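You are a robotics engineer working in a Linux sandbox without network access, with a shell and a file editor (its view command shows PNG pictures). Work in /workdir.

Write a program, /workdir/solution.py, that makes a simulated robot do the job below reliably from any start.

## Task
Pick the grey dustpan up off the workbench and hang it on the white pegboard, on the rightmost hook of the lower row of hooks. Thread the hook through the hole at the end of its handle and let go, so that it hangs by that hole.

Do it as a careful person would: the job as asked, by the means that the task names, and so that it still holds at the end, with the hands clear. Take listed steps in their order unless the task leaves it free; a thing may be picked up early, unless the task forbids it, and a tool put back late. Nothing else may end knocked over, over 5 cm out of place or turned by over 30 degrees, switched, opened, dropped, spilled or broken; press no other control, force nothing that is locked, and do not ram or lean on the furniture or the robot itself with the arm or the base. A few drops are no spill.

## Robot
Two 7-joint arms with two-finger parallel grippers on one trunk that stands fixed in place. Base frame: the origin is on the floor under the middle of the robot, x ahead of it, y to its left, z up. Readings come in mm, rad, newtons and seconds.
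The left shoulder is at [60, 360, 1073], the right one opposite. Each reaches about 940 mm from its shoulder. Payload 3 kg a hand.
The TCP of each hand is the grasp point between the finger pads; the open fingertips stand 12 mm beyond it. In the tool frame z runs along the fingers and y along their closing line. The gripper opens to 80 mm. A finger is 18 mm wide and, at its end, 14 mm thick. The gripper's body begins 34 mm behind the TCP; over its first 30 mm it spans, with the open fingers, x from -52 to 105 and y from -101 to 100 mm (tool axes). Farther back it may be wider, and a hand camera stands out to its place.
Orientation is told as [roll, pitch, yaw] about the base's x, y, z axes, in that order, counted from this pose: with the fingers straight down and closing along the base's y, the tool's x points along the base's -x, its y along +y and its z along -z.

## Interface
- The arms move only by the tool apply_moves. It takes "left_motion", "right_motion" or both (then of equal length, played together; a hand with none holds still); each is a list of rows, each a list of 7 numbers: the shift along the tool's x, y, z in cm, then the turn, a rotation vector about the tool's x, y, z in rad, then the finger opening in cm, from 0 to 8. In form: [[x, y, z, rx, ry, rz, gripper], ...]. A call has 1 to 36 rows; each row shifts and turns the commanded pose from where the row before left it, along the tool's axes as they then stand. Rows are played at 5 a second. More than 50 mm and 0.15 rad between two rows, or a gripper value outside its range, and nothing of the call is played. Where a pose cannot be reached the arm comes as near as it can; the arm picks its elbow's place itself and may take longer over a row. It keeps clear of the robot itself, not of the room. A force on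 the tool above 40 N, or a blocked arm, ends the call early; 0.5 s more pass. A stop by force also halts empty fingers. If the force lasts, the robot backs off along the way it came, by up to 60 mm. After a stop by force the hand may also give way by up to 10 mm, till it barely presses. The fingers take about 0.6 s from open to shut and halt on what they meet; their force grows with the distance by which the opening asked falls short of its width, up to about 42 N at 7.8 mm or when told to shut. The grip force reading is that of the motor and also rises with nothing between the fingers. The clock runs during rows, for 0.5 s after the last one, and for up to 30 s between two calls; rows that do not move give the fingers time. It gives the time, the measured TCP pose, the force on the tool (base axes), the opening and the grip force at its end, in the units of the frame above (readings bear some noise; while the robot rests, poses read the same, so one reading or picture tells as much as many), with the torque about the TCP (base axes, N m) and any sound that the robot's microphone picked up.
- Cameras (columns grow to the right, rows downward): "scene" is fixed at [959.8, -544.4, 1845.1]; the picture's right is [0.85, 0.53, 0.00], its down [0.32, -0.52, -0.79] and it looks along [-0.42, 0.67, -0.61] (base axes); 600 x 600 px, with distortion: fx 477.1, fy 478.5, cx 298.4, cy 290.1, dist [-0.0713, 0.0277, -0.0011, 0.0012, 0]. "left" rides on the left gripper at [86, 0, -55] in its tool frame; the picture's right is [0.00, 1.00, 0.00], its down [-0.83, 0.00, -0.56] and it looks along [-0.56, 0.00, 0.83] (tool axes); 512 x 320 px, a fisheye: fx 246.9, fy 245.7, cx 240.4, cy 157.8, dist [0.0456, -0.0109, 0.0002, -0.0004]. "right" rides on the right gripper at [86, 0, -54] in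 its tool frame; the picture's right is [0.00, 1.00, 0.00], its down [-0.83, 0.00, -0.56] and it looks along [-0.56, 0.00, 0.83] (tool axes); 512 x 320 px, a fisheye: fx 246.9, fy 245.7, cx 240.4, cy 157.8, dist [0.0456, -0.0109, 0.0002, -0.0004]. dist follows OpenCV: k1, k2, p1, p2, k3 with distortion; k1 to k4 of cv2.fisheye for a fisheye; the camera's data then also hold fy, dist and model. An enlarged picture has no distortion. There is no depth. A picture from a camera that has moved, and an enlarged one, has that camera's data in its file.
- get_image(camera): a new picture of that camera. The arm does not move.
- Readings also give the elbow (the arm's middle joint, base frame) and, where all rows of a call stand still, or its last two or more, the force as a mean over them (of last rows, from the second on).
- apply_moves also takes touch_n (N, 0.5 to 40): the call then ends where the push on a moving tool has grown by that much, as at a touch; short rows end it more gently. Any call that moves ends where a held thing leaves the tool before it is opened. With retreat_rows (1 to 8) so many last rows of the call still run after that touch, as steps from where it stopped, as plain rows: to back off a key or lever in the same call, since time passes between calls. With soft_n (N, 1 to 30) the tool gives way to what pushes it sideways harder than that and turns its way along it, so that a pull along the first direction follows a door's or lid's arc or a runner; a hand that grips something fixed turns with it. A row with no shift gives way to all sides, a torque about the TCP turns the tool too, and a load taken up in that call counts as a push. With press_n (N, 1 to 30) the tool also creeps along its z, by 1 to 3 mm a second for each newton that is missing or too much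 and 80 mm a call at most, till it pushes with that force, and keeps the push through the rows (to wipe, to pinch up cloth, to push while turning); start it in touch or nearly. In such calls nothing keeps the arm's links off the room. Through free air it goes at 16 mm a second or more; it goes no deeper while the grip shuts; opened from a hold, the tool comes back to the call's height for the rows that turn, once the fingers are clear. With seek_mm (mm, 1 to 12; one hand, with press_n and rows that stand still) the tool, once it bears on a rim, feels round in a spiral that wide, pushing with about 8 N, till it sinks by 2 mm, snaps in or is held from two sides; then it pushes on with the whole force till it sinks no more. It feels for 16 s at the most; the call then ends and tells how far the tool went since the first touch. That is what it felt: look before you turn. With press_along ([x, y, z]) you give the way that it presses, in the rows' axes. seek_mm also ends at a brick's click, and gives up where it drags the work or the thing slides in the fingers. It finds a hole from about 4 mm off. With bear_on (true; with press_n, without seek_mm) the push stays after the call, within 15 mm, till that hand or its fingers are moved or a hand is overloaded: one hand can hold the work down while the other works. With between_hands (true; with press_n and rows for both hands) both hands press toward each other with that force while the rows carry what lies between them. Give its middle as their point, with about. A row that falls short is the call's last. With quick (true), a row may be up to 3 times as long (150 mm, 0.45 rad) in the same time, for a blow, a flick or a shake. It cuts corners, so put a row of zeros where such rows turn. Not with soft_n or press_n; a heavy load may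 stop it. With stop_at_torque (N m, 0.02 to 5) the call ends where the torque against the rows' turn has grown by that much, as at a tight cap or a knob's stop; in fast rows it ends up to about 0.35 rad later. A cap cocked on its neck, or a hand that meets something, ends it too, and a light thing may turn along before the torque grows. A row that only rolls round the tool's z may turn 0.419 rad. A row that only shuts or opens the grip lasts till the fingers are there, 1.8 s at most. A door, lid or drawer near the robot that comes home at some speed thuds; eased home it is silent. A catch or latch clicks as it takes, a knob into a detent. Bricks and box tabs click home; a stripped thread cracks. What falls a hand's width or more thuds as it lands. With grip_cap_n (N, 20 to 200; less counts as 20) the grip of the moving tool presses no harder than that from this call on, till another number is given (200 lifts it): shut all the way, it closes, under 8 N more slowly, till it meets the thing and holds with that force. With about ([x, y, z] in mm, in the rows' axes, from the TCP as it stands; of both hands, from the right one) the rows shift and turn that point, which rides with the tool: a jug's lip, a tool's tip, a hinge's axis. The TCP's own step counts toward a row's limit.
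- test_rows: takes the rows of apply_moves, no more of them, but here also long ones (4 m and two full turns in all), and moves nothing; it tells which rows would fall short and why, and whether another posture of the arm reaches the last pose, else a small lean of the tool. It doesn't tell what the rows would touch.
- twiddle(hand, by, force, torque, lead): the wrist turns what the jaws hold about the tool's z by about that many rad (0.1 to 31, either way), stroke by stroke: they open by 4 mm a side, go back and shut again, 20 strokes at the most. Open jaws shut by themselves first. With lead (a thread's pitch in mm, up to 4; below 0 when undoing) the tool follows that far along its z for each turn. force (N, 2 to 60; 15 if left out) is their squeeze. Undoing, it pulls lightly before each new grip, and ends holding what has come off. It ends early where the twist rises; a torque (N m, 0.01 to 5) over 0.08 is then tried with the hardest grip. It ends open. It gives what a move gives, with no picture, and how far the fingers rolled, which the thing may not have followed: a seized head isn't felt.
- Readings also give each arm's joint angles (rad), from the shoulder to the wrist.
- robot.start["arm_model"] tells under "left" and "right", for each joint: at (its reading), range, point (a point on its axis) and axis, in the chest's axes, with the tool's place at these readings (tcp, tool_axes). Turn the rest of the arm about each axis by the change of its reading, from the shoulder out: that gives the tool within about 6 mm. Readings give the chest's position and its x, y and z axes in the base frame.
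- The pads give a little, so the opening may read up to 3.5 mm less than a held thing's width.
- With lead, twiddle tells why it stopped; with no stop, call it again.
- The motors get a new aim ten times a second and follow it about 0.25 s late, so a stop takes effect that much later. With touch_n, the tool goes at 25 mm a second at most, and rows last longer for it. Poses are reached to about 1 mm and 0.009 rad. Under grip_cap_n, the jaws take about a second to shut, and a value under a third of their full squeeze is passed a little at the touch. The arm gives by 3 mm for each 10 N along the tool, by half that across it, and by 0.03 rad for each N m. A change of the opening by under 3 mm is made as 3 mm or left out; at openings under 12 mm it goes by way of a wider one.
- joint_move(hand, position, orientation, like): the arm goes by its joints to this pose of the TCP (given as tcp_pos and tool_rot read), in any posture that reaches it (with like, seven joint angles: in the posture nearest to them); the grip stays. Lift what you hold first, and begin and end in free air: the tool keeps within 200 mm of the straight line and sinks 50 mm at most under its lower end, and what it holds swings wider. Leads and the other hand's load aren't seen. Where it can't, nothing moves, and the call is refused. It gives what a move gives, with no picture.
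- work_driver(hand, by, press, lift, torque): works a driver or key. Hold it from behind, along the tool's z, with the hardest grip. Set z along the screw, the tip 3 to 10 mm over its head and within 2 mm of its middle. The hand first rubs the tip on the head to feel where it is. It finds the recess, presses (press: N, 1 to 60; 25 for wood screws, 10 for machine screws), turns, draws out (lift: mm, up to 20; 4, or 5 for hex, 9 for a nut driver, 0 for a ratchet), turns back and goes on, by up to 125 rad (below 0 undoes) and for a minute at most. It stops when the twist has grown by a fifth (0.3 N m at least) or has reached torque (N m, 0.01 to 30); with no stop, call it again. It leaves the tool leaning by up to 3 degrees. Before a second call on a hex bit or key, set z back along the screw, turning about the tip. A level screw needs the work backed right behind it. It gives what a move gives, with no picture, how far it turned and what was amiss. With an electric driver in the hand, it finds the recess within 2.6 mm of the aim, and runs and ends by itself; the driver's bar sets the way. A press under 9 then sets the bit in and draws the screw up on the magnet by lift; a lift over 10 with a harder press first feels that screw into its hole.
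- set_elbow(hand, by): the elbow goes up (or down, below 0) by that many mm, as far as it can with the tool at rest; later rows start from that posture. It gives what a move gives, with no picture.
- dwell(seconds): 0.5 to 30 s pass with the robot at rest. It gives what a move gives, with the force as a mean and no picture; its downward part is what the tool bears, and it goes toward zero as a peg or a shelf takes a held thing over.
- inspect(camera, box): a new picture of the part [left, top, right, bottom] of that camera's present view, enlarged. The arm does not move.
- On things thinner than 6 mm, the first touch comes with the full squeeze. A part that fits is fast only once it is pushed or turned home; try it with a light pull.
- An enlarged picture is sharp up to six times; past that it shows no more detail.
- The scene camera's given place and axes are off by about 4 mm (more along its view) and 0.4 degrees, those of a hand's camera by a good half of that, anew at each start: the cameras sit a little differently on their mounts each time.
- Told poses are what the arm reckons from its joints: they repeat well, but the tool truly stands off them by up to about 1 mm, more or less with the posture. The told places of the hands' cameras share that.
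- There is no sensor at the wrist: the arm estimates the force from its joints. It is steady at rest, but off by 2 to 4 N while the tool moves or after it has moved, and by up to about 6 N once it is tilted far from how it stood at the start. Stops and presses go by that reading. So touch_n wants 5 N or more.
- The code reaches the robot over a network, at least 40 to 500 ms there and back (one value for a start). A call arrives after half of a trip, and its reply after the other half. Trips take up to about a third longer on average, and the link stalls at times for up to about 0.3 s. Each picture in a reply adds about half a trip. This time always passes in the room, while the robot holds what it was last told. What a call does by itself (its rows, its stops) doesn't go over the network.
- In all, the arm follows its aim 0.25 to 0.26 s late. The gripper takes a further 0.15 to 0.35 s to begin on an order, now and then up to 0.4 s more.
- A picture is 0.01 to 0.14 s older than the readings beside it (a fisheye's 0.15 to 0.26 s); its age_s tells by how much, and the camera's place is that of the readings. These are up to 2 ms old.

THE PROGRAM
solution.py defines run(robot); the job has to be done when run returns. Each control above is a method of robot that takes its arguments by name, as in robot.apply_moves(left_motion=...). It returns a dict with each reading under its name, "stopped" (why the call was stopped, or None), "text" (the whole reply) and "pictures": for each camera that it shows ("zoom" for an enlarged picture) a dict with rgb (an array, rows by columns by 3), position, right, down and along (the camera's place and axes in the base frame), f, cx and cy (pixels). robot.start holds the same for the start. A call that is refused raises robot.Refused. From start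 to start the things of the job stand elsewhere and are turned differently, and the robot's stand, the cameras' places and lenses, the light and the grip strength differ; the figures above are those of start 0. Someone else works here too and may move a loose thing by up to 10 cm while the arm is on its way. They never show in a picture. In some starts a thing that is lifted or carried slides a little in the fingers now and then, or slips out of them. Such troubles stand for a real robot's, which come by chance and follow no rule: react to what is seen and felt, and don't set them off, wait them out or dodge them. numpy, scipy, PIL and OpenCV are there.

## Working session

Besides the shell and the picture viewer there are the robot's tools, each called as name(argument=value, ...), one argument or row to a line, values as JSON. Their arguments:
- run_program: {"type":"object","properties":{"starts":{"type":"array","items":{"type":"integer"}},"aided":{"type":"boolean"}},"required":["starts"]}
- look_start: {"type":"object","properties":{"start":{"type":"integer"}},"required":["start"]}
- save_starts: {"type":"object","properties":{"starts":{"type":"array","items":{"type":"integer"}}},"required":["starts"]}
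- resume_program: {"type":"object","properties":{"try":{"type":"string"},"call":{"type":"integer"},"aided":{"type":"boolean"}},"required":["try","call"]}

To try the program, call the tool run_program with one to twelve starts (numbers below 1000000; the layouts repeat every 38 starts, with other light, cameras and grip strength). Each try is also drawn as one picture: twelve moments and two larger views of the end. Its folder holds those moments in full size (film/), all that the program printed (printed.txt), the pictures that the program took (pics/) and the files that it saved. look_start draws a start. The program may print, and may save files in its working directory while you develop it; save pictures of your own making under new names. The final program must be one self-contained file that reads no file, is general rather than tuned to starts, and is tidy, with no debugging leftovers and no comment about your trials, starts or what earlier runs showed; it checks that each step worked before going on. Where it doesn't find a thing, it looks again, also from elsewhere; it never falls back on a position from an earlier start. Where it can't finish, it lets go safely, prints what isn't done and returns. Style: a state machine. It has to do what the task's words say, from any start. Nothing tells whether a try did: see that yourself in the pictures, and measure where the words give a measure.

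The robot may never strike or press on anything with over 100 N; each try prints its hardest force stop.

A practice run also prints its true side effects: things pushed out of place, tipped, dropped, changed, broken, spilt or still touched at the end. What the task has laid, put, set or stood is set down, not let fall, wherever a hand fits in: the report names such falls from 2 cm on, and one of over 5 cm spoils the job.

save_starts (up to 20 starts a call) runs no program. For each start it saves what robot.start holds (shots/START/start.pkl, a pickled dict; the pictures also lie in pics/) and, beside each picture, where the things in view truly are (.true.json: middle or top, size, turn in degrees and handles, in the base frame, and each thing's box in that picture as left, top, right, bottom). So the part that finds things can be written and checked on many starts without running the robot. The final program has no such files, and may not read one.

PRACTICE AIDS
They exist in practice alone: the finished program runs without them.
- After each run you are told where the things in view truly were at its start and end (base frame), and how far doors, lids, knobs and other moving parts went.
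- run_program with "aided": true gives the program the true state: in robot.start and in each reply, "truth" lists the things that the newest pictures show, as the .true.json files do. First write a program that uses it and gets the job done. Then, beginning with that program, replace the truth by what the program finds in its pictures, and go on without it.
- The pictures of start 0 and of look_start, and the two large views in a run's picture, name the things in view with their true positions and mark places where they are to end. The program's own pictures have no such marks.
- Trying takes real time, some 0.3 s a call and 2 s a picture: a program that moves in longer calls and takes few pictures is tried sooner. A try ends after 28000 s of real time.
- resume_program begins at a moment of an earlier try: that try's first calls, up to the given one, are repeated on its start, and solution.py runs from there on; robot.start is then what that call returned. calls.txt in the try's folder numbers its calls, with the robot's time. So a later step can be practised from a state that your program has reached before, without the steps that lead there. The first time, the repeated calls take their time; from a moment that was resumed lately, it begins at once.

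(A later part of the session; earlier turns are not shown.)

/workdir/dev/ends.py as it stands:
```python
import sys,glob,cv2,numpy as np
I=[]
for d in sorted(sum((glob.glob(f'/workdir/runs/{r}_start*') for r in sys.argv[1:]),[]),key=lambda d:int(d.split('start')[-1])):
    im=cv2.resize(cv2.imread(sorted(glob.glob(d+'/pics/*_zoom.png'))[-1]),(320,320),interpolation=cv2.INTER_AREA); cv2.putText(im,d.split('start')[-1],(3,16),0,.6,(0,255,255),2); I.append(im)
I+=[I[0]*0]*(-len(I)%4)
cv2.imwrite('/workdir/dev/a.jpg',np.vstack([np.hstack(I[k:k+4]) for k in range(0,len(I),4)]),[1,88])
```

run_program(
  starts=[594,595,596,597,598,599,600,601,602,603,604,605],
)

```text
start 594: the program ran to its end; ended at 235 s after 144 calls; force stops 0; side effects: none; picture: runs/046_start594/film.png
truly, at the start (base frame, mm): dustpan middle [566.0, 19.0, 912.0], turned -126.0 degrees; bottom right pegboard hook top [698.0, 602.0, 1403.0], turned -45.0 degrees
truly, at the end (base frame, mm): dustpan middle [701.0, 570.0, 1244.0], turned -105.0 degrees; bottom right pegboard hook top [698.0, 602.0, 1403.0], turned -45.0 degrees
truly, parts that move: borer switch turns from -12 (shut) to 12 (open) degrees: -12 at the start, -12 to -12 on the way, -12 at the end; borer feed lever turns from 0 (shut) to 80 (open) degrees: -0 at the start, -0 to -0 on the way, -0 at the end; borer spindle slides from 0 (shut) to 55 (open) mm: -0 at the start, -0 to -0 on the way, -0 at the end
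Done: the dustpan hangs by its hole on the rightmost hook of the lower row.

start 595: the program ran to its end; ended at 187 s after 116 calls; force stops 0; side effects: none; picture: runs/046_start595/film.png
truly, at the start (base frame, mm): dustpan middle [546.0, 30.0, 912.0], turned 133.0 degrees; bottom right pegboard hook top [769.0, 602.0, 1403.0], turned -45.0 degrees
truly, at the end (base frame, mm): dustpan middle [771.0, 570.0, 1243.0], turned -109.0 degrees; bottom right pegboard hook top [769.0, 602.0, 1403.0], turned -45.0 degrees
truly, parts that move: borer switch turns from -12 (shut) to 12 (open) degrees: -12 at the start, -12 to -12 on the way, -12 at the end; borer feed lever turns from 0 (shut) to 80 (open) degrees: -0 at the start, -0 to -0 on the way, -0 at the end; borer spindle slides from 0 (shut) to 55 (open) mm: -0 at the start, -0 to -0 on the way, -0 at the end
Done: the dustpan hangs by its hole on the rightmost hook of the lower row.

start 596: the program ran to its end; ended at 249 s after 152 calls; force stops 0; side effects: none; picture: runs/046_start596/film.png
truly, at the start (base frame, mm): dustpan middle [517.0, -362.0, 912.0], turned 44.0 degrees; bottom right pegboard hook top [627.0, 390.0, 1403.0], turned -45.0 degrees; borer switch middle [656.0, -161.0, 1200.0], turned to -12.0 degrees (shut -12.0, open 12.0)
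truly, at the end (base frame, mm): dustpan middle [631.0, 358.0, 1243.0], turned -103.0 degrees; bottom right pegboard hook top [627.0, 390.0, 1403.0], turned -45.0 degrees; cloth tape reel middle [493.0, 535.0, 1232.0], turned -45.0 degrees; cork block middle [394.0, 634.0, 1223.0], turned -38.0 degrees; masking tape reel middle [302.0, 726.0, 1226.0], turned -45.0 degrees
truly, parts that move: borer switch turns from -12 (shut) to 12 (open) degrees: -12 at the start, -12 to -12 on the way, -12 at the end; borer feed lever turns from 0 (shut) to 80 (open) degrees: -0 at the start, -0 to -0 on the way, -0 at the end; borer spindle slides from 0 (shut) to 55 (open) mm: -0 at the start, -0 to -0 on the way, -0 at the end
lift: the dustpan slipped out of the fingers
Done: the dustpan hangs by its hole on the rightmost hook of the lower row.

start 597: the program ran to its end; ended at 172 s after 109 calls; force stops 0; side effects: none; picture: runs/046_start597/film.png
truly, at the start (base frame, mm): dustpan middle [411.0, -116.0, 912.0], turned 65.0 degrees; bottom right pegboard hook top [627.0, 390.0, 1403.0], turned -45.0 degrees; cloth tape reel middle [493.0, 535.0, 1232.0], turned -45.0 degrees; borer switch middle [656.0, -161.0, 1200.0], turned to -12.0 degrees (shut -12.0, open 12.0)
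truly, at the end (base frame, mm): dustpan middle [631.0, 359.0, 1243.0], turned -109.0 degrees; bottom right pegboard hook top [627.0, 390.0, 1403.0], turned -45.0 degrees; cloth tape reel middle [493.0, 535.0, 1232.0], turned -45.0 degrees; cork block middle [394.0, 634.0, 1223.0], turned -38.0 degrees; masking tape reel middle [302.0, 726.0, 1226.0], turned -45.0 degrees
truly, parts that move: borer switch turns from -12 (shut) to 12 (open) degrees: -12 at the start, -12 to -12 on the way, -12 at the end; borer feed lever turns from 0 (shut) to 80 (open) degrees: -0 at the start, -0 to -0 on the way, -0 at the end; borer spindle slides from 0 (shut) to 55 (open) mm: -0 at the start, -0 to -0 on the way, -0 at the end
Done: the dustpan hangs by its hole on the rightmost hook of the lower row.

start 598: the program ran to its end; ended at 194 s after 117 calls; force stops 0; side effects: none; picture: runs/046_start598/film.png
truly, at the start (base frame, mm): dustpan middle [337.0, -291.0, 912.0], turned 176.0 degrees; bottom right pegboard hook top [819.0, -68.0, 1403.0], turned -90.0 degrees; borer switch middle [450.0, -478.0, 1200.0], turned to -12.0 degrees (shut -12.0, open 12.0); borer feed lever middle [463.0, -583.0, 1298.0], turned to -0.0 degrees (shut 0.0, open 80.0)
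truly, at the end (base frame, mm): dustpan middle [798.0, -92.0, 1243.0], turned -155.0 degrees; bottom right pegboard hook top [819.0, -68.0, 1403.0], turned -90.0 degrees; borer feed lever middle [463.0, -583.0, 1298.0], turned to -0.0 degrees (shut 0.0, open 80.0); borer switch middle [450.0, -478.0, 1200.0], turned to -12.0 degrees (shut -12.0, open 12.0); borer spindle middle [500.0, -500.0, 1110.0], slid to -0.0 (shut 0.0, open 55.0); first aid cabinet door middle [201.0, 756.0, 1650.0], turned to 0.0 degrees (shut 0.0, open 105.0); forty millimetre screws drawer middle [315.0, 815.0, 1286.0], slid to 0.0 (shut 0.0, open 125.0)
truly, parts that move: borer switch turns from -12 (shut) to 12 (open) degrees: -12 at the start, -12 to -12 on the way, -12 at the end; borer feed lever turns from 0 (shut) to 80 (open) degrees: -0 at the start, -0 to -0 on the way, -0 at the end; first aid cabinet door turns from 0 (shut) to 105 (open) degrees: 0 at the start, 0 to 0 on the way, 0 at the end; forty millimetre screws drawer slides from 0 (shut) to 125 (open) mm: 0 at the start, 0 to 0 on the way, 0 at the end; borer spindle slides from 0 (shut) to 55 (open) mm: -0 at the start, -0 to -0 on the way, -0 at the end
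Done: the dustpan hangs by its hole on the rightmost hook of the lower row.

start 599: the program ran to its end; ended at 166 s after 115 calls; force stops 0; side effects: none; picture: runs/046_start599/film.png
truly, at the start (base frame, mm): dustpan middle [570.0, -117.0, 912.0], turned 117.0 degrees; bottom right pegboard hook top [734.0, 566.0, 1403.0], turned -45.0 degrees; borer feed lever middle [846.0, -50.0, 1298.0], turned to -0.0 degrees (shut 0.0, open 80.0); borer switch middle [762.0, 16.0, 1200.0], turned to -12.0 degrees (shut -12.0, open 12.0)
truly, at the end (base frame, mm): dustpan middle [738.0, 535.0, 1243.0], turned -105.0 degrees; bottom right pegboard hook top [734.0, 566.0, 1403.0], turned -45.0 degrees
truly, parts that move: borer feed lever turns from 0 (shut) to 80 (open) degrees: -0 at the start, -0 to -0 on the way, -0 at the end; borer switch turns from -12 (shut) to 12 (open) degrees: -12 at the start, -12 to -12 on the way, -12 at the end; borer spindle slides from 0 (shut) to 55 (open) mm: -0 at the start, -0 to -0 on the way, -0 at the end
Done: the dustpan hangs by its hole on the rightmost hook of the lower row.

start 600: the program ran to its end; ended at 206 s after 135 calls; force stops 0; side effects: none; picture: runs/046_start600/film.png
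truly, at the start (base frame, mm): dustpan middle [532.0, 93.0, 912.0], turned 73.0 degrees; bottom right pegboard hook top [734.0, 566.0, 1403.0], turned -45.0 degrees; borer feed lever middle [846.0, -50.0, 1298.0], turned to -0.0 degrees (shut 0.0, open 80.0); borer switch middle [762.0, 16.0, 1200.0], turned to -12.0 degrees (shut -12.0, open 12.0)
truly, at the end (base frame, mm): dustpan middle [735.0, 533.0, 1244.0], turned -109.0 degrees; bottom right pegboard hook top [734.0, 566.0, 1403.0], turned -45.0 degrees
truly, parts that move: borer feed lever turns from 0 (shut) to 80 (open) degrees: -0 at the start, -0 to -0 on the way, -0 at the end; borer switch turns from -12 (shut) to 12 (open) degrees: -12 at the start, -12 to -12 on the way, -12 at the end; borer spindle slides from 0 (shut) to 55 (open) mm: -0 at the start, -0 to -0 on the way, -0 at the end
lift: the dustpan slipped out of the fingers
Done: the dustpan hangs by its hole on the rightmost hook of the lower row.

start 601: the program ran to its end; ended at 179 s after 116 calls; force stops 0; side effects: none; picture: runs/046_start601/film.png
truly, at the start (base frame, mm): dustpan middle [571.0, 50.0, 912.0], turned 152.0 degrees; bottom right pegboard hook top [734.0, 637.0, 1403.0], turned -45.0 degrees
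truly, at the end (base frame, mm): dustpan middle [735.0, 604.0, 1244.0], turned -110.0 degrees; bottom right pegboard hook top [734.0, 637.0, 1403.0], turned -45.0 degrees
truly, parts that move: borer switch turns from -12 (shut) to 12 (open) degrees: -12 at the start, -12 to -12 on the way, -12 at the end; borer feed lever turns from 0 (shut) to 80 (open) degrees: -0 at the start, -0 to -0 on the way, -0 at the end; borer spindle slides from 0 (shut) to 55 (open) mm: -0 at the start, -0 to -0 on the way, -0 at the end
Done: the dustpan hangs by its hole on the rightmost hook of the lower row.

start 602: the program ran to its end; ended at 211 s after 136 calls; force stops 0; side effects: none; picture: runs/046_start602/film.png
truly, at the start (base frame, mm): dustpan middle [532.0, 56.0, 913.0], turned -153.0 degrees; bottom right pegboard hook top [698.0, 602.0, 1403.0], turned -45.0 degrees
truly, at the end (base frame, mm): dustpan middle [700.0, 570.0, 1243.0], turned -110.0 degrees; bottom right pegboard hook top [698.0, 602.0, 1403.0], turned -45.0 degrees
truly, parts that move: borer switch turns from -12 (shut) to 12 (open) degrees: -12 at the start, -12 to -12 on the way, -12 at the end; borer feed lever turns from 0 (shut) to 80 (open) degrees: -0 at the start, -0 to -0 on the way, -0 at the end; borer spindle slides from 0 (shut) to 55 (open) mm: -0 at the start, -0 to -0 on the way, -0 at the end
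Done: the dustpan hangs by its hole on the rightmost hook of the lower row.

start 603: the program ran to its end; ended at 151 s after 114 calls; force stops 0; side effects: none; picture: runs/046_start603/film.png
truly, at the start (base frame, mm): dustpan middle [529.0, 110.0, 912.0], turned -141.0 degrees; bottom right pegboard hook top [734.0, 637.0, 1403.0], turned -45.0 degrees
truly, at the end (base frame, mm): dustpan middle [737.0, 606.0, 1243.0], turned -104.0 degrees; bottom right pegboard hook top [734.0, 637.0, 1403.0], turned -45.0 degrees
truly, parts that move: borer switch turns from -12 (shut) to 12 (open) degrees: -12 at the start, -12 to -12 on the way, -12 at the end; borer feed lever turns from 0 (shut) to 80 (open) degrees: -0 at the start, -0 to -0 on the way, -0 at the end; borer spindle slides from 0 (shut) to 55 (open) mm: -0 at the start, -0 to -0 on the way, -0 at the end
Done: the dustpan hangs by its hole on the rightmost hook of the lower row.

start 604: the program ran to its end; ended at 155 s after 114 calls; force stops 0; side effects: none; picture: runs/046_start604/film.png
truly, at the start (base frame, mm): dustpan middle [532.0, 4.0, 912.0], turned -41.0 degrees; bottom right pegboard hook top [769.0, 602.0, 1403.0], turned -45.0 degrees
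truly, at the end (base frame, mm): dustpan middle [773.0, 570.0, 1243.0], turned -104.0 degrees; bottom right pegboard hook top [769.0, 602.0, 1403.0], turned -45.0 degrees
truly, parts that move: borer switch turns from -12 (shut) to 12 (open) degrees: -12 at the start, -12 to -12 on the way, -12 at the end; borer feed lever turns from 0 (shut) to 80 (open) degrees: -0 at the start, -0 to -0 on the way, -0 at the end; borer spindle slides from 0 (shut) to 55 (open) mm: -0 at the start, -0 to -0 on the way, -0 at the end
Done: the dustpan hangs by its hole on the rightmost hook of the lower row.

start 605: the program ran to its end; ended at 171 s after 113 calls; force stops 0; side effects: none; picture: runs/046_start605/film.png
truly, at the start (base frame, mm): dustpan middle [595.0, -128.0, 912.0], turned 155.0 degrees; bottom right pegboard hook top [734.0, 566.0, 1403.0], turned -45.0 degrees; borer feed lever middle [846.0, -50.0, 1298.0], turned to -0.0 degrees (shut 0.0, open 80.0); borer switch middle [762.0, 16.0, 1200.0], turned to -12.0 degrees (shut -12.0, open 12.0)
truly, at the end (base frame, mm): dustpan middle [737.0, 535.0, 1243.0], turned -109.0 degrees; bottom right pegboard hook top [734.0, 566.0, 1403.0], turned -45.0 degrees
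truly, parts that move: borer feed lever turns from 0 (shut) to 80 (open) degrees: -0 at the start, -0 to -0 on the way, -0 at the end; borer switch turns from -12 (shut) to 12 (open) degrees: -12 at the start, -12 to -12 on the way, -12 at the end; borer spindle slides from 0 (shut) to 55 (open) mm: -0 at the start, -0 to -0 on the way, -0 at the end
Done: the dustpan hangs by its hole on the rightmost hook of the lower row.
```

run_program(
  starts=[606,607],
)

```text
start 606: the program ran to its end; ended at 217 s after 140 calls; force stops 0; side effects: none; picture: runs/047_start606/film.png
truly, at the start (base frame, mm): dustpan middle [311.0, -347.0, 912.0], turned 114.0 degrees; bottom right pegboard hook top [819.0, -69.0, 1403.0], turned -90.0 degrees; borer switch middle [450.0, -478.0, 1200.0], turned to -12.0 degrees (shut -12.0, open 12.0); borer feed lever middle [463.0, -583.0, 1298.0], turned to -0.0 degrees (shut 0.0, open 80.0)
truly, at the end (base frame, mm): dustpan middle [798.0, -93.0, 1243.0], turned -155.0 degrees; bottom right pegboard hook top [819.0, -69.0, 1403.0], turned -90.0 degrees; borer feed lever middle [463.0, -583.0, 1298.0], turned to -0.0 degrees (shut 0.0, open 80.0); borer switch middle [450.0, -478.0, 1200.0], turned to -12.0 degrees (shut -12.0, open 12.0); borer spindle middle [500.0, -500.0, 1110.0], slid to -0.0 (shut 0.0, open 55.0); forty millimetre screws drawer middle [315.0, 814.0, 1286.0], slid to 0.0 (shut 0.0, open 125.0)
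truly, parts that move: borer switch turns from -12 (shut) to 12 (open) degrees: -12 at the start, -12 to -12 on the way, -12 at the end; borer feed lever turns from 0 (shut) to 80 (open) degrees: -0 at the start, -0 to -0 on the way, -0 at the end; first aid cabinet door turns from 0 (shut) to 105 (open) degrees: 0 at the start, 0 to 0 on the way, 0 at the end; forty millimetre screws drawer slides from 0 (shut) to 125 (open) mm: 0 at the start, 0 to 0 on the way, 0 at the end; borer spindle slides from 0 (shut) to 55 (open) mm: -0 at the start, -0 to -0 on the way, -0 at the end
Done: the dustpan hangs by its hole on the rightmost hook of the lower row.

start 607: the program ran to its end; ended at 154 s after 114 calls; force stops 0; side effects: none; picture: runs/047_start607/film.png
truly, at the start (base frame, mm): dustpan middle [392.0, -362.0, 912.0], turned 9.0 degrees; bottom right pegboard hook top [819.0, -168.0, 1403.0], turned -90.0 degrees; borer switch middle [450.0, -578.0, 1200.0], turned to -12.0 degrees (shut -12.0, open 12.0); borer feed lever middle [463.0, -683.0, 1298.0], turned to -0.0 degrees (shut 0.0, open 80.0)
truly, at the end (base frame, mm): dustpan middle [801.0, -193.0, 1243.0], turned -148.0 degrees; bottom right pegboard hook top [819.0, -168.0, 1403.0], turned -90.0 degrees; borer switch middle [450.0, -578.0, 1200.0], turned to -12.0 degrees (shut -12.0, open 12.0); borer feed lever middle [463.0, -683.0, 1298.0], turned to -0.0 degrees (shut 0.0, open 80.0); fifty millimetre screws drawer middle [430.0, 715.0, 1286.0], slid to 0.0 (shut 0.0, open 125.0); nuts drawer middle [315.0, 715.0, 1224.0], slid to 0.0 (shut 0.0, open 125.0); wing nuts drawer middle [430.0, 715.0, 1224.0], slid to 0.0 (shut 0.0, open 125.0); borer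 spindle middle [500.0, -600.0, 1110.0], slid to -0.0 (shut 0.0, open 55.0); wing nut middle [442.0, 734.0, 1219.0], turned 19.0 degrees; wing nut middle [422.0, 747.0, 1219.0], turned -156.0 degrees; plinth clips drawer middle [315.0, 715.0, 1162.0], slid to -0.0 (shut 0.0, open 125.0); magnets drawer middle [430.0, 715.0, 1162.0], slid to -0.0 (shut 0.0, open 125.0); stretcher plates drawer middle [200.0, 715.0, 1162.0], slid to -0.0 (shut 0.0, open 125.0); plinth clip middle [338.0, 739.0, 1156.0], turned -177.0 degrees; magnet block middle [419.0, 727.0, 1155.0], turned -8.0 degrees
truly, parts that move: borer switch turns from -12 (shut) to 12 (open) degrees: -12 at the start, -12 to -12 on the way, -12 at the end; borer feed lever turns from 0 (shut) to 80 (open) degrees: -0 at the start, -0 to -0 on the way, -0 at the end; first aid cabinet door turns from 0 (shut) to 105 (open) degrees: 0 at the start, 0 to 0 on the way, 0 at the end; forty millimetre screws drawer slides from 0 (shut) to 125 (open) mm: 0 at the start, 0 to 0 on the way, 0 at the end; fifty millimetre screws drawer slides from 0 (shut) to 125 (open) mm: 0 at the start, 0 to 0 on the way, 0 at the end; nuts drawer slides from 0 (shut) to 125 (open) mm: 0 at the start, 0 to 0 on the way, 0 at the end; wing nuts drawer slides from 0 (shut) to 125 (open) mm: 0 at the start, 0 to 0 on the way, 0 at the end; plinth clips drawer slides from 0 (shut) to 125 (open) mm: -0 at the start, -0 to -0 on the way, -0 at the end
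Done: the dustpan hangs by its hole on the rightmost hook of the lower row.
```

```bash
cd /workdir && sed -i 's/(320,320)/(180,180)/; s/%4/%7/; s/k+4/k+7/; s/len(I),4/len(I),7/' dev/ends.py && python3 dev/ends.py 045 046 047; cat runs/04[4-7]_start*/printed.txt | sort | uniq -c; grep -l "slipped" runs/04[4-7]_start*/printed.txt | wc -l; cat src/*.py | grep -v '# DEV' | cmp - solution.py && echo "final build"
```

```text
     38 Done: the dustpan hangs by its hole on the rightmost hook of the lower row.
      6 lift: the dustpan slipped out of the fingers
      2 reach: the right arm found no free way
6
final build
```

View /workdir/dev/a.jpg

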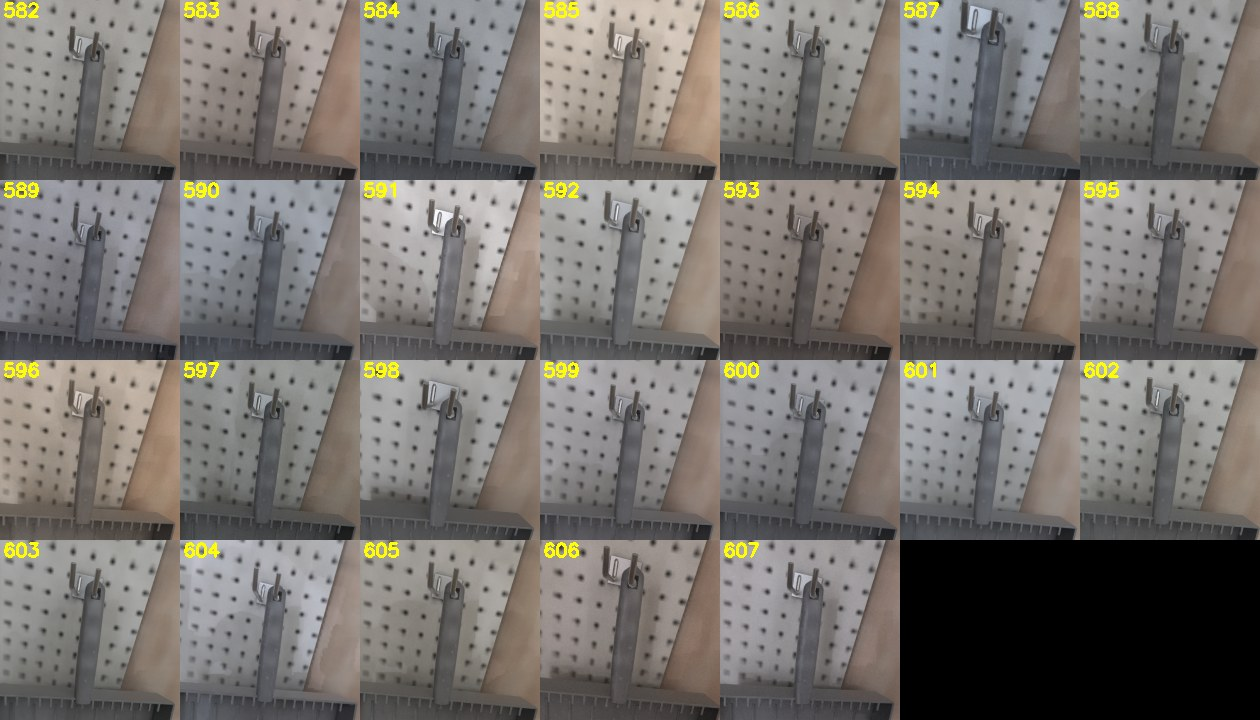

